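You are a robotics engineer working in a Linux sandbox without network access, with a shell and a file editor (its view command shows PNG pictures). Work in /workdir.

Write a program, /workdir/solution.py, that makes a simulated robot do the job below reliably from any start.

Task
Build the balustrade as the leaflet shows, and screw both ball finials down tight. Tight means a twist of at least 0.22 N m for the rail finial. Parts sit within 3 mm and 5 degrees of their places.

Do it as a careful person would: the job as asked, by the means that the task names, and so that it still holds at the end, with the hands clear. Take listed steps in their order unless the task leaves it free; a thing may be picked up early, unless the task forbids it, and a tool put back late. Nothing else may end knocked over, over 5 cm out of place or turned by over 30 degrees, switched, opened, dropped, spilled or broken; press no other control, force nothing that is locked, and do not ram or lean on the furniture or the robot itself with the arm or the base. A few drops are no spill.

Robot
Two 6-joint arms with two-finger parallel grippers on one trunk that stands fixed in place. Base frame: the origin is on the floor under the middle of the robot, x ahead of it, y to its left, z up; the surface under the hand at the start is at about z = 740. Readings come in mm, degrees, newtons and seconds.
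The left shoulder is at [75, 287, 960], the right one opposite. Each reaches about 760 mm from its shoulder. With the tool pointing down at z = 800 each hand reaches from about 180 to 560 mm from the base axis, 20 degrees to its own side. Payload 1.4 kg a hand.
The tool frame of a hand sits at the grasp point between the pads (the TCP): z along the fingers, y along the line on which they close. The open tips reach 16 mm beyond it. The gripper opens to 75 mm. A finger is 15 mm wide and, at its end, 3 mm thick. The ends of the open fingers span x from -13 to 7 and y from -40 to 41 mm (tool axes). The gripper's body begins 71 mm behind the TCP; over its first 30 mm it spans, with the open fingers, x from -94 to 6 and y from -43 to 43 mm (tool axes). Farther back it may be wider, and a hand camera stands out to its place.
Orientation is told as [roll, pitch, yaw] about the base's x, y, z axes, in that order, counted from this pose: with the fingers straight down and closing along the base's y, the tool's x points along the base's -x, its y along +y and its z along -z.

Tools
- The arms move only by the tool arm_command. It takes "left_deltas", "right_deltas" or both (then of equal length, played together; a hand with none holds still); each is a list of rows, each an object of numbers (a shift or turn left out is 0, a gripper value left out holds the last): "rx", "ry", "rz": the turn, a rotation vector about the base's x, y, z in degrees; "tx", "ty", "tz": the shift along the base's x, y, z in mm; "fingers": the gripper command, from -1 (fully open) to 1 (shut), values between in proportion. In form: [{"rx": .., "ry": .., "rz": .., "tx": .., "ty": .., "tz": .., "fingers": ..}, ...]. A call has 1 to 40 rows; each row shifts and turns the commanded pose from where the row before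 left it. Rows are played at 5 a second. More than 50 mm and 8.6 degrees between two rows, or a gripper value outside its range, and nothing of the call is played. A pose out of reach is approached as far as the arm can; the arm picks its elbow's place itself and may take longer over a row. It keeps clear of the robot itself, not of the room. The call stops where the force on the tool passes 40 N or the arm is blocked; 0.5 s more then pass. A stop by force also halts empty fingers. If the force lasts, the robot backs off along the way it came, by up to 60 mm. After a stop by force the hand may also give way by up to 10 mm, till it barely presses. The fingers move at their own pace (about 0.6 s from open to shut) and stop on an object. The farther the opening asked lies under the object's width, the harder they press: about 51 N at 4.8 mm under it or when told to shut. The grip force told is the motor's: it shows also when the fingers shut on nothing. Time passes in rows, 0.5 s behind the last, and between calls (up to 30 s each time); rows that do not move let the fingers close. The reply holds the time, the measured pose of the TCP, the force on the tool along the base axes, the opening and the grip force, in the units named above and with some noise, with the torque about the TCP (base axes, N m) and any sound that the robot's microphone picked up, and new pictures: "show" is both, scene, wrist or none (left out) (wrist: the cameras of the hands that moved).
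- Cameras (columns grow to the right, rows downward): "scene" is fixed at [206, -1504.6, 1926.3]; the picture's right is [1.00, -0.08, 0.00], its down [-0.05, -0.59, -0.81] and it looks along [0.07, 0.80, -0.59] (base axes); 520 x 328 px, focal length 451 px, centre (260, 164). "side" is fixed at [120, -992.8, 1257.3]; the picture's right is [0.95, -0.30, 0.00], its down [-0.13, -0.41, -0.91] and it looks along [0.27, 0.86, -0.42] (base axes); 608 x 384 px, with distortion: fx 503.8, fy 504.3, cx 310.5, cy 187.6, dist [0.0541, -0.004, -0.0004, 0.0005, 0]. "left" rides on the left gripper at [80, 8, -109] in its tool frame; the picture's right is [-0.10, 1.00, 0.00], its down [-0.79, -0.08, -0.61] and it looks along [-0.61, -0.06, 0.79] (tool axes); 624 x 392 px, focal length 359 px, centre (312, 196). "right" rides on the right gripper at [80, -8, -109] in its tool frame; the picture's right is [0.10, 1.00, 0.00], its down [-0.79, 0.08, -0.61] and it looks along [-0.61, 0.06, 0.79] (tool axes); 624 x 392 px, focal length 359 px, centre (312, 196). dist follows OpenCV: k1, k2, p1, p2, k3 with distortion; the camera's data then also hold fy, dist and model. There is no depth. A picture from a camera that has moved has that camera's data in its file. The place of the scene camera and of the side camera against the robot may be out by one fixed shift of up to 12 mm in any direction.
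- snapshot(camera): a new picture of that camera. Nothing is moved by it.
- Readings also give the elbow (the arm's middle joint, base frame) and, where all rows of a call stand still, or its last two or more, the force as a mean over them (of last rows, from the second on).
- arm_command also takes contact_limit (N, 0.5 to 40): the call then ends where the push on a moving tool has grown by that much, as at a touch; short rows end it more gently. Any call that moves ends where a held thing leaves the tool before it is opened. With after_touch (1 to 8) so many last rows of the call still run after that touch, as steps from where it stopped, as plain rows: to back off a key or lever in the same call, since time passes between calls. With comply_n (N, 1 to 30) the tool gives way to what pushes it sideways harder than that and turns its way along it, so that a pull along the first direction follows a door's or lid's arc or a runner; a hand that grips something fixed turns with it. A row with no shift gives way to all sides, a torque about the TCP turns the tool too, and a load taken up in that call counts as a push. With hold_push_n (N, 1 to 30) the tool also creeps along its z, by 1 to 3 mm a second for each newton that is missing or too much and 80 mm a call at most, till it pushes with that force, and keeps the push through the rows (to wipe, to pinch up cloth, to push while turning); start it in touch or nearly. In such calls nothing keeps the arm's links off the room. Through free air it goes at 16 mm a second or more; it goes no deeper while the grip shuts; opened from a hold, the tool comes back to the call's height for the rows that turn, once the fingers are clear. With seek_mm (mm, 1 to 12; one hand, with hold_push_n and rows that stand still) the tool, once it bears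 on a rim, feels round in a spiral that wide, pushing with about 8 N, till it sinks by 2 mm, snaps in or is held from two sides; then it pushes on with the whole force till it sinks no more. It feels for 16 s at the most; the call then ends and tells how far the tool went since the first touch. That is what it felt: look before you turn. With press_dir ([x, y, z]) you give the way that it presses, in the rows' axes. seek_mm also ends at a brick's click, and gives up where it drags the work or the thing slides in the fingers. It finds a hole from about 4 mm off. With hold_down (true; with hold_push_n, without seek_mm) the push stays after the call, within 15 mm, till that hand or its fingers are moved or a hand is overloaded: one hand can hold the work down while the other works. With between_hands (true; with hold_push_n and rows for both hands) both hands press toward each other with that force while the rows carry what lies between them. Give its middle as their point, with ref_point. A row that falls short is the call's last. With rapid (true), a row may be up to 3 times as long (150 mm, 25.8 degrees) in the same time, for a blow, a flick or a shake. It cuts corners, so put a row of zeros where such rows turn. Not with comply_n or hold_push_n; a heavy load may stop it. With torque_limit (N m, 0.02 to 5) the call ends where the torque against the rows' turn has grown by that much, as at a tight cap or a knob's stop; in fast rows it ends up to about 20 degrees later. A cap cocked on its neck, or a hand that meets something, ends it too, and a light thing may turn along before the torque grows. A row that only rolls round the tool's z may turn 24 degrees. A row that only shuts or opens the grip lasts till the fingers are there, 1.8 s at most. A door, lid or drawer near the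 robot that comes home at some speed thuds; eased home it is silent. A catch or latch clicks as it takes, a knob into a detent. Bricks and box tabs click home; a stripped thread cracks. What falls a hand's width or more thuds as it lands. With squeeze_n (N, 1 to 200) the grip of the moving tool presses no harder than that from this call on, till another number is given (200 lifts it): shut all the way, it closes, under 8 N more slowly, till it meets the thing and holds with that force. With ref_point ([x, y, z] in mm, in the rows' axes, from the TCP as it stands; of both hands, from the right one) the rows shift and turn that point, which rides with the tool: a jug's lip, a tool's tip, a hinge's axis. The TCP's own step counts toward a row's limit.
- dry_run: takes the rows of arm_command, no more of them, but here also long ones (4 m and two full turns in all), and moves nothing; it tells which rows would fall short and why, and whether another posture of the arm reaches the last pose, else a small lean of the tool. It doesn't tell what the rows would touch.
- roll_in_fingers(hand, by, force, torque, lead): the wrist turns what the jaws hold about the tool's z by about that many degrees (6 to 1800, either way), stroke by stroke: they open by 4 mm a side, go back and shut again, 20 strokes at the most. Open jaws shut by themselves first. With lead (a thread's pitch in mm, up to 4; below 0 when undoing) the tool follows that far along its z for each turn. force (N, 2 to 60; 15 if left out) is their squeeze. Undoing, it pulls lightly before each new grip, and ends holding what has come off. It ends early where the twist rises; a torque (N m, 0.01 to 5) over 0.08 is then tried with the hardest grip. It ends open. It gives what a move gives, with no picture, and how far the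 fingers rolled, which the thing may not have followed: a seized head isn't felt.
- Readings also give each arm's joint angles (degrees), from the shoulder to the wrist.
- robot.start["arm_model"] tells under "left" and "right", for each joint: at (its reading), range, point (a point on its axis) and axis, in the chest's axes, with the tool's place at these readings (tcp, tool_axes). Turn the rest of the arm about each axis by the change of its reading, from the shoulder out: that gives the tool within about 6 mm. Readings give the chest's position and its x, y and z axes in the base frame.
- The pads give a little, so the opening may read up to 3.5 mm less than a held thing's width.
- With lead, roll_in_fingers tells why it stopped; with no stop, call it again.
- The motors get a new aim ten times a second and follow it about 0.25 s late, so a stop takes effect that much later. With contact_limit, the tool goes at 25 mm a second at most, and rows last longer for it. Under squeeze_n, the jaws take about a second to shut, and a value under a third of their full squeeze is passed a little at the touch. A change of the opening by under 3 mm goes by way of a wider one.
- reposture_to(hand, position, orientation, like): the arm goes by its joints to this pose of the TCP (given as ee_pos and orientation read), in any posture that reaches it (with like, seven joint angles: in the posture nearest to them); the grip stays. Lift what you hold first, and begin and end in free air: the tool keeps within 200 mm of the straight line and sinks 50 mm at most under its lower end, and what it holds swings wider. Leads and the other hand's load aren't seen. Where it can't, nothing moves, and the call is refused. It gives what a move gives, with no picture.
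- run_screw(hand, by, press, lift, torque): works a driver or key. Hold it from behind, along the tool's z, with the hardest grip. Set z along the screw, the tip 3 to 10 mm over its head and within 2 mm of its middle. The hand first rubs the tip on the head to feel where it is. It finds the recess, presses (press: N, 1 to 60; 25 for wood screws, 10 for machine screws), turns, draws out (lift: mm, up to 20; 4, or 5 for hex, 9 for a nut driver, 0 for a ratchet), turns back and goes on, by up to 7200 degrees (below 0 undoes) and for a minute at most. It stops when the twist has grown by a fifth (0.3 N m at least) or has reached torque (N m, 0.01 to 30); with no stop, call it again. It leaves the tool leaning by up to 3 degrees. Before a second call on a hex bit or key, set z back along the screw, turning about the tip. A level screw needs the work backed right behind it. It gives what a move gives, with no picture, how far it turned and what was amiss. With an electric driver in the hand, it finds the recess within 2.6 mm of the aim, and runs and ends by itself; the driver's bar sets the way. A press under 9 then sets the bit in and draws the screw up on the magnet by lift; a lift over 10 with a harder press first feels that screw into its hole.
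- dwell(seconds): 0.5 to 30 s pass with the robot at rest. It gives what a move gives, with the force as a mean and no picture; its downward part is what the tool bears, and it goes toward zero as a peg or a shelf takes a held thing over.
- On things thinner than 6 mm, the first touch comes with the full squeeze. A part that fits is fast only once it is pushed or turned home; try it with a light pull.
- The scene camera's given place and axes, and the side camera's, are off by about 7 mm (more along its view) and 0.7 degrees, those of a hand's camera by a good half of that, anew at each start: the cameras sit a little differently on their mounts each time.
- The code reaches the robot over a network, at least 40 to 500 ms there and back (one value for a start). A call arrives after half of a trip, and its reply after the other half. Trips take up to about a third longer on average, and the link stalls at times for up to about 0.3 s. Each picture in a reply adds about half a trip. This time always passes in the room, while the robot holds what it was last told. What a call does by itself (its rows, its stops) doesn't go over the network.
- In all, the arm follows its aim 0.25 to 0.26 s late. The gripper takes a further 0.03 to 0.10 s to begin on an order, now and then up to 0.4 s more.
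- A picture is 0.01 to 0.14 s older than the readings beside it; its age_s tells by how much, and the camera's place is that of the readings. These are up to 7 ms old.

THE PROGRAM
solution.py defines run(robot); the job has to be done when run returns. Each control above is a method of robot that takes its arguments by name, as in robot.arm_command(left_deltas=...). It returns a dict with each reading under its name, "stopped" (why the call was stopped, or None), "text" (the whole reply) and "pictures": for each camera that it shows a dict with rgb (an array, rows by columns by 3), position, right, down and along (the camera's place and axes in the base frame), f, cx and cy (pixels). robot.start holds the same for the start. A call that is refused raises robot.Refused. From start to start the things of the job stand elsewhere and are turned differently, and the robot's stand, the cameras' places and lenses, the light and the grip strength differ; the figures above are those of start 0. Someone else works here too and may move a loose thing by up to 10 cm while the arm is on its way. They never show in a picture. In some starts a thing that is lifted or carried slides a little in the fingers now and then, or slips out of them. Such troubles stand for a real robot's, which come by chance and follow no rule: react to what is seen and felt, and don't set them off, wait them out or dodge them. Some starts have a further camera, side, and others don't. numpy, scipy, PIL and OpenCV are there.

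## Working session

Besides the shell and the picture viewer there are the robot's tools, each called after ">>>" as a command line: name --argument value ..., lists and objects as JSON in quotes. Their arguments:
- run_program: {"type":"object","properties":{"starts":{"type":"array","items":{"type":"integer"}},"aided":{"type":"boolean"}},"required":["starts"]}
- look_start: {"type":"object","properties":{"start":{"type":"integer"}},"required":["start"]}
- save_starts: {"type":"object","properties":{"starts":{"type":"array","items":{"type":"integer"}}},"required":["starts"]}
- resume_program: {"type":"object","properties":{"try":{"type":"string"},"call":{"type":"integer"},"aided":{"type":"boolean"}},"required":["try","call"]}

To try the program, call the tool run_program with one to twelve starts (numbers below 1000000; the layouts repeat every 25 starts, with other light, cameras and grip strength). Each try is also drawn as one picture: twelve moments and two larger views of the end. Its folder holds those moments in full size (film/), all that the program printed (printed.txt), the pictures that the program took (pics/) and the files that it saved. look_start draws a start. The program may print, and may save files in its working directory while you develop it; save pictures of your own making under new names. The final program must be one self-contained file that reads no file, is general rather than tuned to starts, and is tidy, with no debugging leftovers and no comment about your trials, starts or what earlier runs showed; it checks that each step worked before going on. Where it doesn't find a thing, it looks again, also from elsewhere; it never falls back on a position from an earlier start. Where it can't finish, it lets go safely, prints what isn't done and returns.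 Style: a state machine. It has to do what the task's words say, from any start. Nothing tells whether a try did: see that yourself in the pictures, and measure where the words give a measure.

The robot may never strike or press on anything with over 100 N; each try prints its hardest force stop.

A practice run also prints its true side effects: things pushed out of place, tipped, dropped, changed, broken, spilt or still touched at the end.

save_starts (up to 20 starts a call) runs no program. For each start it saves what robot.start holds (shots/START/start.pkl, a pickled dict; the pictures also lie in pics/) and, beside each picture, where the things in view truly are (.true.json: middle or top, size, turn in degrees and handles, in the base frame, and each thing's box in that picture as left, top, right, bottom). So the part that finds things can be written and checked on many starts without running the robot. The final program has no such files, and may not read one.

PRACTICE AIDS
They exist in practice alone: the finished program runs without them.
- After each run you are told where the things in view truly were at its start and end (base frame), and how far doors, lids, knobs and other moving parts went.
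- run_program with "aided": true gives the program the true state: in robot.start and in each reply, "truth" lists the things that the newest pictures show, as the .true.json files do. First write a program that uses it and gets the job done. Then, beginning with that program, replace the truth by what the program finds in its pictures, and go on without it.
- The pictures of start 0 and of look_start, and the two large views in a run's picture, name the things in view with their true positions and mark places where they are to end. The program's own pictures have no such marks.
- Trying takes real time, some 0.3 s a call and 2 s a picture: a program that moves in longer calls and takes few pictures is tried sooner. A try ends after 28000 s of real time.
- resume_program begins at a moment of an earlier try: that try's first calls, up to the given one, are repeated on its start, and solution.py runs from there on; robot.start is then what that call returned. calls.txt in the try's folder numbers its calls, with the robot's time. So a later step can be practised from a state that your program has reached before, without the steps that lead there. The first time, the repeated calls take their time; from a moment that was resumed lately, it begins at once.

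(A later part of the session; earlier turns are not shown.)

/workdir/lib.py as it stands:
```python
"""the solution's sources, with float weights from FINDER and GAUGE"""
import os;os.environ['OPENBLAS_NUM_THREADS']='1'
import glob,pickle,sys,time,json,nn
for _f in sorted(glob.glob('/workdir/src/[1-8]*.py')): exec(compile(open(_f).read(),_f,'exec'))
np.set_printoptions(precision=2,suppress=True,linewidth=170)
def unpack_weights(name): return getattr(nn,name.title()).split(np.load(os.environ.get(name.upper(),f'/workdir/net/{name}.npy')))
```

```bash
cd /workdir && cat src/65_scene* src/72_towing* src/40_parts*
```

```text
# ---------------------------------------------------------------- what is known of the bench

TABLE = Solid(np.array([400.0, 0, TABLE_Z - 50]), (1400, 1400, 50))
SHOULDERS = np.array([[60.0, 300], [60, -300]])


def reach_to(points):
    """Distance over the bench from each of the two shoulders."""
    return norm(np.asarray(points)[..., None, :2] - SHOULDERS)


def squared_up(axis):
    """An axis that is as good as upright, made upright."""
    return UP * np.sign(axis[2]) if abs(axis[2]) > 0.99 else axis


class Scene:
    """Reads the chart's marks as the base and the parts, and keeps track of the furniture and the filled seats."""

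    def __init__(self, arms):
        self.arms, self.seats, self.furniture = arms, leaflet_seats(), {}
        self.eye, self.floor, self.chart = Eye(), Floor(), Chart(arms, self.seats)

    def sightings(self, view):
        return self.eye.read(view, view.camera()[1][2], self.chart.expected(view))

    def absorb(self, view):
        self.chart.absorb(view, self.sightings(view))
        self.floor.absorb(view)
        return view

    def calibrate(self, views):
        """Takes in the first pictures: roughly in several orders, then once more from the most consistent outcome."""
        shots, charts = [(view, self.sightings(view)) for view in views], []
        for _ in range(3):
            charts.append(Chart(self.arms, self.seats))
            for i in RANDOM.permutation(len(shots)):
                charts[-1].absorb(*shots[i])
        self.chart = min(charts, key=lambda chart: chart.started)
        self.chart.start_over()
        for view in views:
            self.absorb(view)

    def fit_furniture(self):
        self.furniture = {surface: [solid for pose in self.floor.fit(surface) for solid in furniture(surface, pose)]
                          for surface, piece in PIECES.items() if piece.count}

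    def fresh(self, marks):
        """Whether the last picture showed any of these marks."""
        return any(mark.seen == self.chart.pictures for mark in marks)

    @property
    def base(self):
        return next((Base(self.chart.value(mark)) for mark in self.chart.of("base")), None)

    def on_axis(self, point, xs=(-POST_X, -HOLE_X, 0, HOLE_X, POST_X)):
        """Whether a point lies over the base, on the line of a post or a rod."""
        base = self.base
        return bool(base) and point[2] > TABLE_Z + BEAM_TOP and any(norm((point - base.point(x, 0))[:2]) < 10 for x in xs)

    def base_marks(self):
        """The base and all that sits on it."""
        return self.chart.of("base") + [mark for mark in self.chart.of(*SPANS) if self.on_axis(self.chart.value(mark))]

    def base_shown(self):
        """How many features of the base, and of what sits on it, the last picture showed."""
        marks = self.base_marks()
        return sum(mark in marks for mark in self.chart.matched)

    def loosen_base(self, amount):
        """Allows for the base having slid, with all that sits on it."""
        self.chart.loosen(self.base_marks(), amount * FLAT, amount / 2 * UP, self.base.point(0, 0))

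    def move_base(self, pose):
        """Takes the base to stand at a new pose; what sits on it will be seen anew."""
        mark, *riders = self.base_marks()
        self.chart.drop(*riders)
        self.chart.state[self.chart.slot(mark)] = pose

    def on_line(self, seat, height):
        """A seat's part with its middle at this height; the line follows a rod that leans in its hole."""
        part = replace(self.base.seated(seat), centre=self.base.point(seat.x, height))
        rod = self.occupant(replace(seat, kind="rod")) if seat.top == ROD_TOP else None
        if rod:
            lean = self.chart.value(rod.marks[0]) - self.base.point(seat.x, 0)
            part.centre += lean * FLAT * min(1.0, (height - BEAM_TOP) / (seat.entry - BEAM_TOP))
        return part

    def open_seats(self, kind=None):
        return [seat for seat in self.seats if not seat.filled and kind in (None, seat.kind)]

    def occupant(self, seat):
        """The best-seen part of the seat's kind on the seat's line, at whatever height."""
        return next((part for part in self.parts(seat.kind) if part.tilt < 20 and self.on_axis(part.centre, [seat.x])), None)

    def parts(self, kind):
        """The parts of a kind outside the hands, the most trusted first."""
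        value, parts = self.chart.value, []
        marks = self.chart.of(MARKED_BY[kind])
        while marks:
            mark = marks.pop(0)
            if kind in ROUND_KINDS:
                axis = UP * np.sign(mark.axis()[2]) if mark.levelled else squared_up(mark.axis())
                axis = -axis if SHAPES[kind].reversible and axis[2] < 0 else axis
                parts.append(Part(kind, value(mark), turn_onto(axis), (mark,)))
                continue
            length, inward = (SHAPES["rod"].height, -mark.axis()) if kind == "rod" else (2 * POST_X, mark.axis())
            mate = next((other for other in marks if abs(norm(value(other) - value(mark)) - length) < 10
                         and angle_between(value(other) - value(mark), inward) < 30), None)
            if mate:
                marks.remove(mate)
                ends = sorted((mark, mate), key=lambda end: -value(end)[2])
                along, middle = unit(value(ends[1]) - value(ends[0])), (value(mark) + value(mate)) / 2
                if kind == "rod":
                    parts.append(Part(kind, middle, turn_onto(-along), tuple(ends)))
                else:
                    axes = about(2, heading(along)) @ about(1, angle_between(along, UP) - 90)
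                    parts.append(Part(kind, middle - SHAPES[kind].height / 2 * axes[:, 2], axes, tuple(ends)))
            elif kind == "rod":
                axis = UP if value(mark)[2] > TABLE_Z + 168 else -inward
                parts.append(Part(kind, value(mark) - length / 2 * axis, turn_onto(axis), (mark,)))
        return parts

    def loose(self, kind):
        """The parts of a kind that still wait for a seat; one that hangs over its seat is among them."""
        seats = self.open_seats(kind)
        parts = [part for part in self.parts(kind) if max(mark.credit for mark in part.marks) > 0.45 and (
            not self.on_axis(part.centre) or self.on_axis(part.centre, [seat.x for seat in seats if seat.tried]))]
        return parts[:len(seats) - sum(bool(arm.held) and arm.held.kind == kind for arm in self.arms)]

    def next_seat(self):
        """The next in the leaflet's order; within a step, the farthest comes first."""
        return min(self.open_seats(), key=lambda seat: (seat.step, -round(self.base.point(seat.x, 0)[0] / 50)))

    def missing(self):
        """The kinds of which not every part is accounted for."""
        held = [arm.held.kind for arm in self.arms if arm.held]
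        return [kind for kind in SHAPES if len(self.loose(kind)) + held.count(kind) < len(self.open_seats(kind))]

    def floors(self):
        """What parts rest on."""
        return ([TABLE] + sum((self.furniture.get(surface, []) for surface in ("board", "rest", "holder")), [])
                + (self.base.footing() if self.base else []))

    def fixtures(self):
        base = self.base
        return self.furniture.get("leaflet", []) + (
            base.posts() + [base.seated(seat).solid() for seat in self.seats if seat.filled] if base else [])

    def things(self, without=()):
        """What stands in the way, but for the part with these marks."""
        return self.fixtures() + [part.solid() for kind in SHAPES for part in self.loose(kind)
                                  if not set(part.marks) & set(without)]

    def solids(self, without=()):
        return self.floors() + self.things(without)

    def refreshed(self, part):
        """The part where its marks now are, turned no more than they demand."""
        if any(mark not in self.chart.marks for mark in part.marks):
            raise Trouble(f"the {part.kind} is no longer where it was")
        new = np.array([self.chart.value(mark) for mark in part.marks])
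        old = np.array([min((point for _, point, _ in part.landmarks()), key=lambda point: norm(point - place)) for place in new])
        correction = turn_onto(new[1] - new[0], old[1] - old[0]) if len(new) == 2 else np.eye(3)
        return replace(part, centre=new.mean(0) + correction @ (part.centre - old.mean(0)), axes=correction @ part.axes)

    def marked(self, part, carrier, sigma, credit):
        """The part with new marks in place of its old ones."""
        self.chart.drop(*part.marks)
        marks, buried = [], part.kind == "rod" and not carrier and part.tilt < 20
        for kind, point, axis in part.landmarks()[:1 if buried else 2]:
            marks.append(self.chart.add(Mark(kind, carrier, credit), point, sigma))
            marks[-1].vote(axis, 1.0, 0.3)
        return replace(part, marks=tuple(marks))

    def take_up(self, arm, part):
        """Notes that a part is now in the hand, where the pads have centred and squared it."""
        place, axes = arm.pose()
        held = axes.T @ part.axes
        held = replace(part, centre=(part.centre - place) @ axes * [1, 0, 1], axes=turn_onto(EY, held[:, 1]) @ held)
        arm.held = self.marked(held, arm, 0.3, 1.0)
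        self.allow_sliding(arm, 1.0)

    def allow_sliding(self, arm, amount):
        self.chart.loosen(arm.held.marks, amount * np.array([0.7, 0.1, 0.7]), [0.3, amount, 0.3], 5 * UP)

    def let_go(self, arm, lands=None):
        """Notes that the hand is empty, and where its part should have come to rest."""
        self.chart.drop(*arm.held.marks)
        arm.held, arm.weight = None, 0.0
        return lands and self.marked(replace(lands, marks=()), None, 2.0, 0.5)


# ---------------------------------------------------------------- bringing the base within reach

POST_REACH = 590.0      # farthest from a shoulder at which a finial is set on and turned with ease
TOW_HEIGHT, TOW_REACH = 112.0, 700.0


def posts_of(poses):
    along = unit_at(poses[..., 2])
    return poses[..., None, :2] + along[..., None, :] * [[-POST_X], [POST_X]]


def towed(poses, ends, pulls):
    """Where bases come to stand when one post is pulled along a line and the other trails behind."""
    ahead = poses[..., 2] + 90 * (1 - ends)
    lag = np.radians((ahead - heading(pulls) + 180) % 360 - 180)
    after = np.degrees(2 * np.arctan(np.tan(lag / 2) * np.exp(-norm(pulls) / (2 * POST_X))) - lag)
    middles = poses[..., :2] + pulls + POST_X * (unit_at(ahead) - unit_at(ahead + after))
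    return np.concatenate([middles, (poses[..., 2] + after)[..., None]], -1)


def ground_map(solids, points, margin=0.0):
    """Which points of the table the solids stand on."""
    balls = np.concatenate([points, np.broadcast_to([TABLE_Z + 12, 4], points.shape)], -1)[..., None, :]
    return np.float32(np.minimum(*(clearance(balls + [0, 0, z, 0], solids, 20) for z in (-4, 16))) < margin - 4)


class Overlap:
    """For any pose of the base: how many cells of the floor it shares with these solids, and with a margin round them."""

    def __init__(self, solids, margin):
        taken, patch = ground_map(solids, Floor.GRID, margin), Floor.CELL * (np.mgrid[-44:45, -44:45].T)
        self.cells = np.array([cv2.convertScaleAbs(cv2.filter2D(taken, -1, ground_map(Base(np.array([0, 0, yaw])).footing(), patch)))
                               for yaw in range(0, 180, 3)])

    def __call__(self, poses):
        x, y, yaw = np.moveaxis(np.round((poses - [*Floor.GRID[0, 0], 0]) / [Floor.CELL, Floor.CELL, 3]).astype(int), -1, 0)
        return self.cells[yaw % 60, y, np.minimum(x, self.cells.shape[2] - 1)].astype(float)


class Towing:
    """Plans how to slide the base over the table, by its posts, to where all of it can be worked on."""

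    def __init__(self, scene):
        self.scene, self.arms = scene, scene.arms

    def awkwardness(self, poses, spare=0.0):
        """By how many mm, roughly, bases at these poses are out of comfortable reach."""
        beyond = np.maximum(reach_to(posts_of(poses)).min(-1) - POST_REACH + spare, 0).sum(-1)
        near, railed = np.flatnonzero(beyond < 50), np.zeros(len(poses))
        axes = tool_axes(poses[near, 2, None, None] + [[0], [180]], [10, 25, 40])
        middles = np.c_[poses[near, :2], np.full(len(near), TABLE_Z + STUD_TOP + 28)][:, None, None]
        for shift in (0, spare):
            joints = np.array([arm.build.solve(middles + shift * EX, axes) for arm in self.arms])
            railed[near] += ((joint_room(joints) > 6 + shift / 4) & (joints[..., 2] > -50)).any((0, 2, 3))
        return beyond + 10 * (railed < 2) + (railed < 1) * (50 + np.maximum(reach_to(poses).min(-1) - 480, 0) / 2)

    def openings(self, parts):
        """First pulls (post -1 or 1, and shift) of the best series of pulls, found by a wide beam search."""
        scene = self.scene
        fixed = sum(scene.furniture.values(), []) + [part.solid() for kind in ("rod", "rail") for part in scene.loose(kind)]
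        touching, near, movable = Overlap(fixed, 2), Overlap(fixed, 14), Overlap([part.solid() for part in parts], 12)
        ends, angles, lengths = (grid.ravel() for grid in np.meshgrid([-1, 1], np.arange(0, 360, 15), [30, 55, 90, 130, 180]))
        pulls = lengths[:, None] * unit_at(angles)
        poses, spent, firsts, outcomes = scene.base.pose[None], np.zeros(1), None, np.full(len(pulls), np.inf)
        staying = self.awkwardness(poses, 15)[0] / 4
        for _ in range(7):
            old, way = (grid.ravel() for grid in np.mgrid[:len(poses), :len(pulls)])
            post = posts_of(poses)[old, (ends[way] + 1) // 2]
            reaches = np.array([reach_to(post), reach_to(post + pulls[way])])
            keep = ((reaches.max(0) < TOW_REACH) & (reaches.min(0) > 340)).any(1)
            old, way, stretch = old[keep], way[keep], np.maximum(reaches.max(0).min(1)[keep] - 640, 0)
            path = towed(poses[old, None], ends[way, None], pulls[way, None] * np.linspace(0.25, 1, 4)[:, None])
            spent = (spent[old] + 1 + lengths[way] / 200 + stretch / 60 + near(path).mean(1) / 15 + touching(path).mean(1) / 2
                     + (movable(path).max(1) > movable(poses)[old] * (firsts is not None)))
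            order = np.flatnonzero((spent < min(outcomes.min(), staying)) & (touching(path).max(1) <= touching(poses)[old]))
            order = order[np.argsort(spent[order])]
            order = order[np.unique(np.round(path[order, -1] / [12, 16, 5]) @ [1, 1e3, 1e6], return_index=True)[1]]
            if not len(order):
                break
            poses, spent, firsts = path[order, -1], spent[order], (way if firsts is None else firsts[old])[order]
            left = self.awkwardness(poses, 15)
            np.minimum.at(outcomes, firsts, spent + left / 4)
            order = np.argsort(spent + left / 100)[:900]
            poses, spent, firsts = poses[order], spent[order], firsts[order]
        return [(ends[way], pulls[way]) for way in np.argsort(outcomes)[:20] if outcomes[way] < staying]

    def next_pull(self):
        """The hold and the pull to go on with, and the parts that are in their way; no pull if none would help."""
        parts = [part for kind in ROUND_KINDS for part in self.scene.loose(kind)]
        for end, pull in self.openings(parts):
            path = towed(self.scene.base.pose, end, pull * np.linspace(0.1, 1, 10)[:, None])
            swept = [solid for pose in path for solid in Base(pose).footing()]
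            with suppress(NoWay):
                return (*self.hold_for(end, pull), end, pull), [part for part in parts if clearance(part.balls(), swept) < 10]
        return None, []

    def hold_for(self, end, pull):
        """The arm and the tool's axes with which a post can be held all along a pull."""
        scene, best = self.scene, (np.inf, None, None)
        shares, floors, things = np.linspace(0, 1.1, 5), scene.floors(), scene.things()
        start, loose = scene.base.point(end * POST_X, TOW_HEIGHT), things[len(scene.fixtures()):] + scene.furniture["leaflet"]
        for arm in self.arms:
            azimuths, leans = np.meshgrid(heading(start + np.r_[pull, 0] / 2 - arm.build.root) + np.arange(-60, 61, 10), [50, 55, 60, 65, 70])
            axes = tool_axes(azimuths.ravel(), leans.ravel())
            stops = [(start + 110 * UP, things)] + [
                (start + share * np.r_[pull, 0], loose + Base(towed(scene.base.pose, end, share * pull)).posts()) for share in shares]
            costs = np.max([Planner.strain(arm, np.tile(place, (len(axes), 1)), axes, 50, floors, solids) for place, solids in stops], 0)
            best = min(best, (costs.min(), arm, axes[costs.argmin()]), key=lambda entry: entry[0])
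        if not best[1]:
            raise NoWay("no hand can hold the base's post")
        return best[1:]


# ---------------------------------------------------------------- the parts and their seats

@dataclass(frozen=True)
class Shape:
    count: int
    radius: float       # half the width at which it is gripped
    height: float
    holds: tuple        # heights over its middle at which the fingers may take it
    reversible: bool    # fits either way up
    weight: float       # N
    lying: tuple        # its tilt and the height of its middle when it is laid down; a cover falls upright from there
    leeway: float       # tilt from which it rights itself when it is let go


SHAPES = {
    "cover": Shape(2, 25.0, 18, (-0.5,), False, 0.5, (60, 26.5), 25),
    "rod": Shape(3, 6.0, 164, (-30, -15, 0, 20, 45), True, 0.5, (90, 6), 0),
    "sleeve": Shape(2, 11.5, 46, (0, 12), True, 0.3, (90, 11.5), 10),
    "cup": Shape(1, 19.0, 30, (-5, -2), False, 0.5, (107, 18), 30),
    "urn": Shape(1, 23.0, 62, (4.5,), False, 1.0, (83, 21.5), 10),
    "bead": Shape(2, 19.5, 33, (0,), True, 0.5, (90, 19.5), 12),
    "rail": Shape(1, 18.0, 18, (1, 4), False, 5.0, (0, 9), 0),
    "collar": Shape(2, 17.5, 12, (2.5,), True, 0.3, (90, 17.5), 30),
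    "finial": Shape(2, 17.7, 46, (5.3,), False, 0.8, (79, 17), 10),
}
ROUND_KINDS, LONG_KINDS = ("cover", "sleeve", "cup", "bead", "urn", "collar", "finial"), ("rod", "rail")
POST_X, HOLE_X, RAIL_LENGTH = 125.0, 60.0, 304.0
BEAM_TOP, ROD_TOP, SHOULDER, STUD_TOP = 40.0, 179.0, 170.0, 209.0    # over the table
BASE_KINDS = ("hole", "shoulder", "stud")
BASE_FEATURES = ([("hole", np.array([x, 0, BEAM_TOP])) for x in (-HOLE_X, 0, HOLE_X)]
                 + [(kind, np.array([x, 0, z])) for kind, z in (("shoulder", SHOULDER - 3), ("stud", STUD_TOP))
                    for x in (-POST_X, POST_X)])


@dataclass(eq=False)
class Seat:
    """A part's place: how far along the base, and how high its middle, over the table."""
    step: int
    kind: str
    x: float
    z: float
    top: float              # the part has to come in from over this height
    tried: bool = False     # a part has been brought to it
    filled: bool = False
    tight: bool = False

    @property
    def hover(self):
        """Height of the part's middle while it waits to go in."""
        return self.top + SHAPES[self.kind].height / 2 + 22

    @property
    def entry(self):
        """Height of the part's middle as it meets the close fit."""
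        return (SHOULDER if self.kind == "cover" else self.top) + SHAPES[self.kind].height / 2


def leaflet_seats():
    posts, outer = (-POST_X, POST_X), (-HOLE_X, HOLE_X)
    return ([Seat(2, "cover", x, 49, STUD_TOP) for x in posts]
            + [Seat(3, "rod", x, ROD_TOP - 82, BEAM_TOP) for x in (0, *outer)]
            + [Seat(4, "cup", 0, 55, ROD_TOP)] + [Seat(4, "sleeve", x, 63, ROD_TOP) for x in outer]
            + [Seat(5, "urn", 0, 101, ROD_TOP)] + [Seat(5, "bead", x, 102.5, ROD_TOP) for x in outer]
            + [Seat(6, "rail", 0, 179, STUD_TOP)]
            + [Seat(7, "collar", x, 194, STUD_TOP) for x in posts]
            + [Seat(8, "finial", x, 223, STUD_TOP) for x in posts])


@dataclass(eq=False)
class Part:
    """A part at a pose: z runs along its bore, and x along the rail."""
    kind: str
    centre: np.ndarray
    axes: np.ndarray
    marks: tuple = ()
    play: float = 15.0      # by how much the fingers open wider than it

    @property
    def shape(self):
        return SHAPES[self.kind]

    @property
    def tilt(self):
        return angle_between(self.axes[:, 2], UP)

    @property
    def opening(self):
        return max(2 * self.shape.radius, 23) + self.play

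    def turned(self, matrix):
        return replace(self, axes=self.axes @ matrix)

    def landmarks(self):
        """What the eye sees of it: kind, place and axis of each feature."""
        x, _, z = self.axes.T
        if self.kind == "rod":
            return [("tip", self.centre + end * self.shape.height / 2 * z, end * z) for end in (1, -1)]
        if self.kind == "rail":
            return [("eye", self.centre + end * POST_X * x + self.shape.height / 2 * z, -end * x) for end in (-1, 1)]
        return [(self.kind, self.centre, z)]

    def solid(self):
        shape = self.shape
        if self.kind == "rail":
            return Solid(self.centre, (RAIL_LENGTH / 2, shape.radius, shape.height / 2), 0, self.axes)
        return Solid(self.centre, (shape.radius, shape.radius, shape.height / 2), shape.radius, self.axes)

    def balls(self):
        """Balls that roughly fill it."""
        shape = self.shape
        if self.kind == "rail":
            inside, radius = [[x, y, 0] for x in np.linspace(-143, 143, 14) for y in (-9, 9)], 11
        elif shape.height > 1.5 * shape.radius:
            radius, end = shape.radius, max(shape.height / 2 - shape.radius, 0)
            inside = np.outer(np.linspace(-end, end, 2 + int(end / 7)), UP)
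        else:
            radius = shape.height / 2
            inside = about(2, np.arange(0, 360, 45)) @ [shape.radius - radius, 0, 0]
        return np.c_[self.centre + inside @ self.axes.T, np.full(len(inside), radius)]


@dataclass
class Base:
    """The balustrade's base, standing at x, y and turned by yaw."""
    pose: np.ndarray

    @property
    def axes(self):
        return about(2, self.pose[2])

    def point(self, x, z):
        return np.r_[self.pose[:2], TABLE_Z] + self.axes @ [x, 0, z]

    def seated(self, seat):
        return Part(seat.kind, self.point(seat.x, seat.z), self.axes)

    def footing(self):
        return ([Solid(self.point(0, 24), (158, 27, 16), 0, self.axes)]
                + [Solid(self.point(x, 4), (32, 65, 4), 0, self.axes) for x in (-POST_X, POST_X)])

    def posts(self):
        return [cylinder(self.point(x, top / 2), radius, top)
                for x in (-POST_X, POST_X) for radius, top in ((12, SHOULDER), (4.5, STUD_TOP))]
```

```bash
cd /workdir && cat lg.py ck.py diag.py fake.py | head -330; cat devrun.py | head -120
```

```text
"""lg.py run_start first last [kind] : one line per call"""
from lib import *
L,V=pickle.load(open(glob.glob(f'runs/{sys.argv[1]}*/log.pkl')[0],'rb'));a,b=int(sys.argv[2]),int(sys.argv[3]);kind=sys.argv[4] if len(sys.argv)>4 else None
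np.set_printoptions(precision=1);t=0
for n,name,k,r,st,A in L:
    if a<=n<=b and 'clock' in r:
        h=k.get('hand') or('left' if 'left_deltas' in k else 'right');j=read_joints(r,h);cmd,goal,E=A[h];B=Build(SIDES[h],E);p=B.tool(j)[0]
        T=[x for x in r.get('truth') or [] if kind and kind in x['name']];T=min(T,key=lambda x:norm(p-x['centre']),default=None)
        print(n,'%.1fs'%(r['clock']-t),h[0],k.get(h+'_deltas',name),'P' if 'show' in k else '',p,'miss',p-B.tool(goal)[0],'dj',j-goal,'F',np.array(r[h+'_ft_force']).round(),'g',r[h+'_finger_gap'],*(([int(x) for x in T['centre']],T['tilt']) if T else ()),*((j,r['stopped'],[x for x in r['text'].split('\n') if 'reach' in x]) if r['stopped'] or 'reach' in r['text'] else ()))
    t=r.get('clock',t)
from lib import *
import gzip
class Dummy:
    class Refused(Exception): pass
class Loader(pickle.Unpickler):
    def persistent_load(s,p): return globals()[p[1]] if p[0]=='c' else State[p[1]] if p[0]=='s' else Dummy() if p[0]=='r' else None if p[0]=='e' else np.frombuffer(p[2],'f2').reshape(p[1]).astype('f')
def ck(run,call):
    return Loader(gzip.open(glob.glob('/workdir/runs/%s/ck_%s_*.gz'%(run.replace('_','_start'),call))[0])).load()
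def plan(job,extra=(),sc=.8):
    S=job.scene;ev={k:S.floor.evidence(k) for k in PIECES};im=np.full(ev['table'].shape+(3,),60.)
    for k,c in(('table',(120,150,180)),('board',(150,220,240)),('rest',(90,90,200)),('holder',(200,120,60)),('leaflet',(255,255,255))): im[ev[k]>.3]=c
    im=cv2.resize(im.astype('B'),None,fx=4*sc,fy=4*sc,interpolation=0);P=lambda p:np.int32((np.asarray(p)[...,:2]-Floor.GRID[0,0]+2)*sc)
    def box(s,c):
        if s.radius and s.radius==s.half[0] and abs(s.axes[2,2])>.9: cv2.circle(im,tuple(P(s.centre)),int(s.radius*sc),c)
        else: cv2.polylines(im,[cv2.convexHull(P(s.centre+(np.array(np.meshgrid([-1,1],[-1,1],[-1,1])).reshape(3,-1).T*s.half)@s.axes.T))],1,c)
    for s in S.floors()[1:]+ROBOT_BODY: box(s,(0,0,0))
    for s in S.things(): box(s,(0,0,255))
    for s in extra: box(s,(0,160,0))
    return np.rot90(im[:,::-1][::-1],-1)[:,::-1][int(150*sc):int(1060*sc),int(200*sc):int(1600*sc)].copy()
if __name__=='__main__':
    cv2.imwrite('v/t.png',np.vstack([plan(ck(*a.split(':')),sc=.6) for a in sys.argv[1:]]))
import fake,__main__;from fake import *
for k,v in list(vars(fake).items()):
    if k[:2]!='__': setattr(__main__,k,v)
def diag(job,part,top=4):
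    S=job.scene;g=Grips.all_for(part.kind);turns=about(2,np.arange(0,360,180 if part.kind=='rail' else 10));lean=np.degrees(np.arctan2(-g.axes[:,0,2],-g.axes[:,2,2])).round()
    axes=((part.axes@turns)[:,None]@inverse(g.axes));pl=part.centre-apply(axes,g.centres);idx=np.indices(axes.shape[:2]).reshape(2,-1);axes=axes.reshape(-1,3,3);pl=pl.reshape(-1,3);out=[]
    for arm in job.arms:
        j=arm.build.solve(pl,axes);r=joint_room(j);ok=np.flatnonzero((r>0)&(axes[:,2,2]<-.25));
        if not len(ok): continue
        b=arm.build.balls(j[ok],part.opening);C=np.c_[r[ok]-4,clearance(b,S.floors())+1.8-3,clearance(b,S.things(part.marks))-3,arm.room_from_robot(j[ok],b,part.opening)-3]
        for i in np.argsort(-C.min(1))[:top]: out.append((C[i].min(),arm.name,lean[idx[1][ok[i]]],g.centres[idx[1][ok[i]]].round(),C[i].round(1),j[ok[i]].round()))
    for o in sorted(out,key=lambda o:-o[0])[:top]: print('  ',*o[1:])
if __name__=='__main__':
  F,job=pickle.load(open('/tmp/j15.pkl','rb'));part=job.scene.loose('rail')[0]
  for sl in(0,10,-10,20,-20,30,-30): print(sl);diag(job,part.turned(about(0,sl)),2)
  F,job=pickle.load(open('/tmp/j14.pkl','rb'));part=job.scene.loose('bead')[0];diag(job,part)
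  for az in(0,45,90,135):
    for sl in(20,-20): print(az,sl);diag(job,part.turned(about(2,az)@about(0,sl)),1)
"""fake.py layouts... : the whole job on a toy robot with synthetic sightings"""
from lib import *
import label,copy,traceback
from scene import PROF
import lib;G=lib.__dict__;VERB=int(os.environ.get('V',0))
class Fake:
    class Refused(Exception): pass
    def __init__(s,n,seed=0):
        f=glob.glob(f'/workdir/lab/*_start{n%25}.an')[0];d=pickle.load(open(f,'rb'));s.Fu=label.static_world(d,n)[0];s.rng=np.random.default_rng(n)
        s.T=copy.deepcopy(pickle.load(open(f[:-2]+'fix','rb'))['things'][-1]);s.start=pickle.load(open(f'/workdir/shots/{n%25}/start.pkl','rb'))
        s.E=np.array(d['E']);s.B={h:Build(SIDES[h],np.r_[e,np.zeros(6)]) for h,e in zip(SIDES,s.E)}
        s.j={h:read_joints(s.start,h) for h in SIDES};s.cmd={h:s.j[h].copy() for h in SIDES};s.gap={h:75. for h in SIDES};s.held={h:None for h in SIDES};s.t=0;s.pics=0;s.notes=[];s.mz=0;s.worst={}
        for t in s.T:
            if 'axes' not in t: t['axes']=turn_onto(t['axis'])
        s.base=next(t for t in s.T if t['kind']=='base');s.b0=s.base['centre'].copy()
        s.furn=[x for k,v in s.Fu.items() if k!='bench' for x in furniture({'left':'board','right':'board'}.get(k,k),v+(about(2,v[2])@[-5,0,0] if k=='leaflet' else 0))]
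        s.furn=[replace(x,half=(x.half[0],212,x.half[2])) if x.half[1]==245 else x for x in s.furn]
        s.slip=float(os.environ.get('SLIP',0))
    def bp(s): return Base(np.r_[s.base['centre'][:2],heading(s.base['axes'][:,0])])
    def pose(s,h): return s.B[h].tool(s.j[h],np.clip((s.cmd[h]-s.j[h])/.5,-1,1))
    def reply(s,stopped=None):
        r=dict(stopped=stopped,text='',clock=s.t)
        for h,g in SIDES.items():
            a=s.j[h];r.update({h+'_joint angles':[-g*a[0],a[1],0,a[2]+90,a[3]+90,g*a[4]+90,g*a[5]],h+'_ee_pos':IDEAL[h].tool(a)[0],h+'_finger_gap':s.gap[h],h+'_moment':[0,0,s.mz],h+'_ft_force':[0,0,0]})
        return r
    def reposture_to(s,hand,**k): s.cmd[hand]=s.j[hand].copy();s.t+=1;return s.reply()
    def fingers(s,h,f):
        gap=(1-f)/2*75;p,A=s.pose(h);H=s.held[h]
        if H and gap>s.gap[h]+1:
            t=H[0];s.held[h]=None
            if t['kind']!='base' and not H[3]: s.land(t)
        elif H: return
        elif gap<s.gap[h]-1:
            for t in s.T:
                if t['kind']=='base':
                    for e in(-1,1):
                        q=s.bp().point(125*e,0)
                        if norm((q-p)[:2])<8 and p[2]<900 and gap<24: s.held[h]=(t,e,None,0);s.gap[h]=23;return
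                    continue
                P=Part(t['kind'],t['centre'],t['axes'])
                if P.solid().distance(p+np.outer([0,6,12],A[:,2])).min()<0 and gap<2*P.shape.radius:
                    c=(t['centre']-p)@A
                    if abs(c[1])>3: s.notes.append(f"off grip {t['kind']} {c.round(1)}")
                    a=A.T@t['axes'];a=turn_onto(EY*np.sign(a[1,1]),a[:,1])@a if t['kind']=='rail' else turn_onto(unit(a[:,2]*[1,0,1]),a[:,2])@a
                    s.held[h]=(t,c*[1,0,1],a,'turns' in t);s.gap[h]=2*P.shape.radius-1.5;return
        s.gap[h]=gap
    def land(s,t,scatter=0):
        k=t['kind'];B=s.bp();sh=SHAPES[k]
        for seat in leaflet_seats():
            e=(t['centre']-B.point(seat.x,seat.z))
            if seat.kind==k and norm(e[:2])<8 and e[2]+seat.z<seat.entry and angle_between(t['axes'][:,2]*(np.sign(t['axes'][2,2]) if sh.reversible else 1),UP)<10:
                s.notes.append(f'{k}:{norm(e[:2]):.1f}/{e[2]:.0f}');t['centre']=B.point(seat.x,seat.z+7*(k=='finial'));t['axes']=B.axes.copy();t['axis']=UP;t['seated']=1
                if k=='finial': t['turns']=0
                return
        if scatter: t['centre']=t['centre']+np.r_[s.rng.normal(0,30,2),0];t['axes']=about(2,s.rng.uniform(0,360))@about(1,0 if k=='rail' else 90 if k=='rod' else s.rng.choice([0,180]) if k in('cover','collar') else s.rng.choice([0,90,90,180]))
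        z=755 if any(f.distance(np.r_[t['centre'][:2],750])<0 for f in s.furn) else 740;up=abs(t['axes'][2,2])>.7
        up=up or k=='cover';a=np.radians(sh.lying[0])
        t['axes']=turn_onto(UP*np.sign(t['axes'][2,2]) if up else unit(t['axes'][:,2]*FLAT)*np.sin(a)+np.cos(a)*UP,t['axes'][:,2])@t['axes'];t['axis']=t['axes'][:,2];z+=sh.height/2 if up else sh.lying[1]
        s.notes.append(f"({'LOST' if scatter else 'rest'} {k} {'up' if up else 'lying'} {t['centre'][2]-z:.0f})");t['centre']=np.r_[t['centre'][:2],z]
    def arm_command(s,show='none',**k):
        h='left' if 'left_deltas' in k else 'right';s.mz=0;stop=None;J=[]
        for r in k[h+'_deltas']:
            d=np.array([r[x] for x in('tx','ty','tz')]);w=[r[x] for x in('rx','ry','rz')];assert norm(d)<=50 and norm(w)<=8.6,(d,w)
            if 'fingers' in r: s.fingers(h,r['fingers'])
            p0,A0=s.pose(h);p,A=IDEAL[h].tool(s.cmd[h]);s.cmd[h]=c=IDEAL[h].solve(p+d,turn(w)@A);assert np.isfinite(c).all()
            s.lifted=bool(s.held[h]) and s.held[h][0]['kind']=='rail' and (getattr(s,'lifted',0) or d[2]>2)
            b=IDEAL[h].burden(c);c=c-SAG[0]-SAG[1]*b-(IDEAL[h].jacobian(c)[2]*SHAPES[s.held[h][0]['kind']].weight/STIFFNESS if s.lifted else 0);f=FRICTION[0]+FRICTION[1]*abs(b);s.j[h]=np.clip(s.j[h],c-f,c+f);s.t+=.2;p,A=s.pose(h);H=s.held[h];J.append(s.j[h])
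            if H and H[0]['kind']=='base':
                q=towed(s.bp().pose,H[1],(p-p0)[:2]);s.base['centre'][:2]=q[:2];s.base['axes']=about(2,q[2])
            elif H and H[3]:
                t=H[0];t['turns']-=turn_vector(A@A0.T)[2]/360;t['centre'][2]=963+max(0,7-1.25*t['turns']);s.mz=.5*(t['turns']>5.6)
            elif H:
                t=H[0];t['centre'],t['axes']=p+A@H[1],A@H[2];t['axis']=t['axes'][:,2]
                if norm(d)>15 and s.rng.random()<s.slip: s.held[h]=None;s.gap[h]=0;s.land(t,1);stop='the held thing left the tool';break
        H=s.held[h];S=[TABLE]+s.furn+s.bp().footing()+s.bp().posts()+[Part(t['kind'],t['centre'],t['axes']).solid() for t in s.T if t['kind']!='base' and not(H and H[0] is t)]
        c=clearance(s.B[h].balls(np.array(J),s.gap[h]+4*bool(H)),S).min()
        if c<-1.5 and not(H and H[0]['kind'] in('base','rail')): s.notes.append(f'!TOUCH {s.job.state.name} {c:.0f}')
        s.t+=.8;r=s.reply(stop)
        if show!='none': s.pics+=1;s.t+=.5;r['pictures']={h:dict(rgb=np.zeros((392,624,3),'B'),f=359.4)};o='left' if h=='right' else 'right';s.shots=getattr(s,'shots',[])+[(r['pictures'][h]['rgb'],dict(h=h,oj=s.j[o],ogap=s.gap[o],gap=s.gap[h]),s.B[h].camera(s.j[h],np.clip((s.cmd[h]-s.j[h])/.5,-1,1)),copy.deepcopy(s.T))];s.shots=s.shots[-20:]
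        return r
def fake_read(self,view,up,expected=()):
    t0=time.process_time();_,v,(c,R),T=next(x for x in F.shots if x[0] is view.rgb);ids,M=label.render(v,c,R,F.E,F.Fu,T);area=np.bincount(ids.ravel(),minlength=128)[32:32+len(M)];ids=ids[::2,::2]
    view.surfaces=np.dstack([(ids==0)|(ids>127)|(ids==label.ANY)]+[ids==k for k in range(1,6)]+[(ids>5)&(ids<9)]).astype('f');out=[]
    for m,a in zip(M,area):
        k=label.CL[int(m[0])];p=m[1:4].astype(float);dist=norm(p);size=SPANS[k]/dist*180
        if view.shows(p,0) and size>4.5 and a>size**2*(.3 if k in('tip','stud') else .6): out.append(Sighting(k,unit(p+F.rng.normal(0,.3,3)),dist*np.exp(F.rng.normal(0,.015)),.02,unit(m[4:7]+F.rng.normal(0,.03,3)),.9,.9))
    F.render+=time.process_time()-t0;return out
Eye.read=fake_read
if __name__=='__main__':
  for n in map(int,sys.argv[1:]):
    F=Fake(n);F.render=0;G['RANDOM']=np.random.default_rng(n);t0=time.process_time();job=F.job=Job(F);G['print']=lambda *a,**k:F.notes.append('['+a[0][9:]+']') if a[0].startswith('Tro') else 0;import builtins;P=builtins.print
    try:
        while job.state is not State.DONE:
            st=job.state;t1=time.process_time()-F.render;k=len(F.notes);job.advance()
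            if st in(State.SEARCH,State.PLACE_BASE): F.notes.append(st.name[0])
            if st is State.CHOOSE and job.state is State.PICK: m=job.move;F.notes.append('%s%d'%(m.arm.name[0].upper(),round(np.degrees(np.arctan2(-m.grip.axes[0,2],-m.grip.axes[2,2])))))
            if sum(x[0]=='[' for x in F.notes)>int(os.environ.get('MAXT',2)): break
            if VERB: P('%5.0f'%F.t,st.name,'cpu %.1f'%(time.process_time()-F.render-t1),*F.notes[k:],flush=True)
    except Exception: traceback.print_exc()
    F.notes=[x for x in F.notes if not(':' in x and '[' not in x and float(x.split(':')[1].split('/')[0])<1.6 and abs(int(x.split('/')[1]))<20)]
    if os.environ.get('DUMP'): F.shots=0;pickle.dump((F,job),open('/tmp/job.pkl','wb'))
    P(n,'seated',sum('seated' in t for t in F.T),'t %.0f pics %d cpu %.0f'%(F.t,F.pics,time.process_time()-t0-F.render),'base',(F.base['centre']-F.b0)[:2].round(),*F.notes,flush=True)
import pickle,os,time,gzip,glob,traceback,builtins
np.set_printoptions(precision=1,suppress=True,linewidth=170)
SETUP=None;EXP=None;START=int(os.getcwd().split('start')[-1]) if 'start' in os.getcwd() else 0;MAXT=6;TMAX=4000;UNTIL=99
NAMES={'cover':'cover','rod':'plain','sleeve':'sleeve','cup':'cup','urn':'urn','bead':'bead','rail':'top rail','collar':'collar','finial':'rail finial','base':'base'}
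LOG=[]
def say(*a): LOG.append(' '.join(str(x) for x in a))
class Rec:
    def __init__(s,robot): s.r=robot;s.start=s.last=robot.start;s.Refused=robot.Refused;s.log=[];s.n=0;s.views=[];s.job=None
    def __getattr__(s,n):
        def f(**k):
            s.n+=1;r=getattr(s.r,n)(**k);q={a:b for a,b in r.items() if a!='pictures'};q['wall']=time.time()
            s.log.append((s.n,n,{a:(len(b) if 'deltas' in a else b) for a,b in k.items()},q,s.job and s.job.state.name,s.job and {a.name:(a.command.copy(),a.goal.copy(),a.build.errors) for a in s.job.arms}))
            if 'clock' in r: s.last=r
            return r
        return f
def true(kind,near):
    T=[t for t in REC.last.get('truth') or [] if NAMES[kind] in t['name']]
    return min(T,key=lambda t:norm(np.subtract(t['centre'],near)),default=None)
def err(kind,p):
    t=true(kind,p);return p-t['centre'] if t and norm(p-t['centre'])<60 else np.full(3,np.nan)
def rel(kind,seat,scene):
    t,b=true(kind,scene.base.point(seat.x,seat.top)),true('base',scene.base.point(0,100))
    if not(t and b): return ''
    A=about(2,b['yaw']);A=A*np.sign(A[:,0]@scene.base.axes[:,0]);d=(np.subtract(t['centre'],b['centre'])@A)[:2]-[seat.x,0]
    return f"true {d.round(1)} z{t['centre'][2]-740:.0f} t{t['tilt']:.0f}" if norm(d)<50 else ''
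def hook(cls,name,before=None,after=None):
    f=getattr(cls,name);static=isinstance(cls.__dict__[name],staticmethod)
    def g(*a,**k):
        if before: before(*a,**k)
        r=f(*a,**k)
        if after: after(r,*a,**k)
        return r
    setattr(cls,name,staticmethod(g) if static else g)
def on_picture(v,arm):
    o=arm.other;v.rec=dict(h=arm.name,j=v.joints,way=v.way,gap=arm.gap,oj=o.joints,oway=o.leaning(),ogap=o.gap,truth=REC.last.get('truth'),call=REC.n,focal=v.focal,state=REC.job.state.name,clock=REC.last['clock']);REC.views.append(v.rec)
def on_absorb(r,chart,view,S):
    sc=REC.job.scene
    view.rec.update(E=np.array([a.build.errors for a in chart.arms]),S=[(s.kind,s.ray,s.distance,s.blur,s.axis,s.sense,s.quality) for s in S],
        marks=[(m.kind,m.carrier and m.carrier.name,chart.value(m),chart.place(m),m.axis(),m.credit,m.seen==chart.pictures,chart.sigma(m)) for m in chart.marks],
        held={a.name:(a.held.kind,a.held.centre,a.held.axes) for a in chart.arms if a.held},filled=[s.filled for s in sc.seats])
    del view.rec['S'][40:]
def on_load(r,hands,arm,*a):
    p,A=arm.pose();h=arm.held;say('load',h.centre,'e',err(h.kind,p+A@h.centre),'seen',[m.seen-hands.scene.chart.pictures if m.seen>=0 else 'no' for m in h.marks])
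def on_entry(hands,arm,*a): say('entry',rel(arm.held.kind,REC.job.seat,REC.job.scene))
hook(Arm,'picture',after=on_picture);hook(Chart,'absorb',after=on_absorb);hook(Hands,'study_load',after=on_load);hook(Hands,'lower',on_entry)
hook(Hands,'start_thread',lambda arm,*a:on_entry(0,arm))
hook(Hands,'wiggle',lambda arm,place,axes,r:say('WIGGLE',r,'%.1f'%(arm.pose()[0][2]-place[2])))
hook(Hands,'pick',lambda s,m:say(m.part.kind,m.arm.name[0].upper()+'%d'%round(np.degrees(np.arctan2(-m.grip.axes[0,2],-m.grip.axes[2,2]))),m.part.centre.round(),'t%d'%m.part.tilt,'REST' if m.rest else ''))
hook(Scene,'take_up',lambda s,arm,part:say('e',err(part.kind,part.centre),'gap',arm.gap))
hook(Hands,'fit',lambda s,arm,seat,t,drop,helped:say('x%d'%seat.x,'drop%d'%drop))
hook(Hands,'release',lambda s,arm,*a:say('rel',rel(arm.held.kind,REC.job.seat,s.scene) if REC.job.state is State.FIT else ''))
hook(Hands,'tow',lambda s,arm,ax,end,pull:say('tow',arm.name,end,pull.round(),s.scene.base.pose,'->',towed(s.scene.base.pose,end,pull)),lambda r,s,*a:say('now',s.scene.base.pose))
hook(Job,'look_at',after=lambda p,job,seat:say('look',p and '%.1f'%(p.centre[2]-740),rel(seat.kind,seat,job.scene)))
class Saver(pickle.Pickler):
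    def persistent_id(s,o):
        if isinstance(o,type) and globals().get(o.__name__) is o and o.__module__==__name__: return ('c',o.__name__)
        if isinstance(o,State): return ('s',o.name)
        if isinstance(o,Rec): return ('r',)
        if isinstance(o,Eye): return ('e',)
        if isinstance(o,np.ndarray) and o.size>1e5 and o.dtype==np.float32: return ('a',o.shape,o.astype('f2').tobytes())
class Loader(pickle.Unpickler):
    def persistent_load(s,p): return globals()[p[1]] if p[0]=='c' else State[p[1]] if p[0]=='s' else REC if p[0]=='r' else Eye() if p[0]=='e' else np.frombuffer(p[2],'f2').reshape(p[1]).astype('f')
def run(robot):
    global REC,print
    REC=Rec(robot);print=say;troubles=0;t0=time.process_time()
    if robot.start['clock']>1:
        f=sorted(glob.glob('/workdir/runs/*/ck_*_%.1f.gz'%robot.start['clock']))[-1];job=Loader(gzip.open(f)).load();REC.n=int(f.split('_')[-2])
    else: job=Job(REC)
    REC.job=job;progress=None
    if SETUP: SETUP(job)
    try:
        while job.state is not State.DONE:
            st=job.state;job.advance();troubles+=any(x.startswith('Trouble') for x in LOG)
            if st is State.SURVEY and EXP: EXP(job)
            if LOG or st is State.SEARCH: builtins.print('%d/%d'%(REC.last['clock'],REC.n),st.name,*LOG,file=open('dev.txt','a'));LOG.clear()
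            if job.state is State.TAKE_STOCK and progress!=(progress:=([(s.filled,s.tight) for s in job.scene.seats],job.pulls)):
                with gzip.open('ck_%d_%.1f.gz'%(REC.n,REC.last['clock']),'wb',1) as f: Saver(f).dump(job)
                pickle.dump((REC.log,REC.views),open('log.pkl','wb'))
            if troubles>MAXT or REC.last['clock']>TMAX or min([s.step for s in job.scene.open_seats()],default=0)>UNTIL or os.path.exists('/workdir/STOP'): break
    except Exception: builtins.print(*LOG,traceback.format_exc(),file=open('dev.txt','a'))
    pickle.dump((REC.log,REC.views),open('log.pkl','wb'))
    builtins.print('filled',sum(s.filled+s.tight for s in job.scene.seats),'troubles',troubles,'cpu %d'%(time.process_time()-t0))
```

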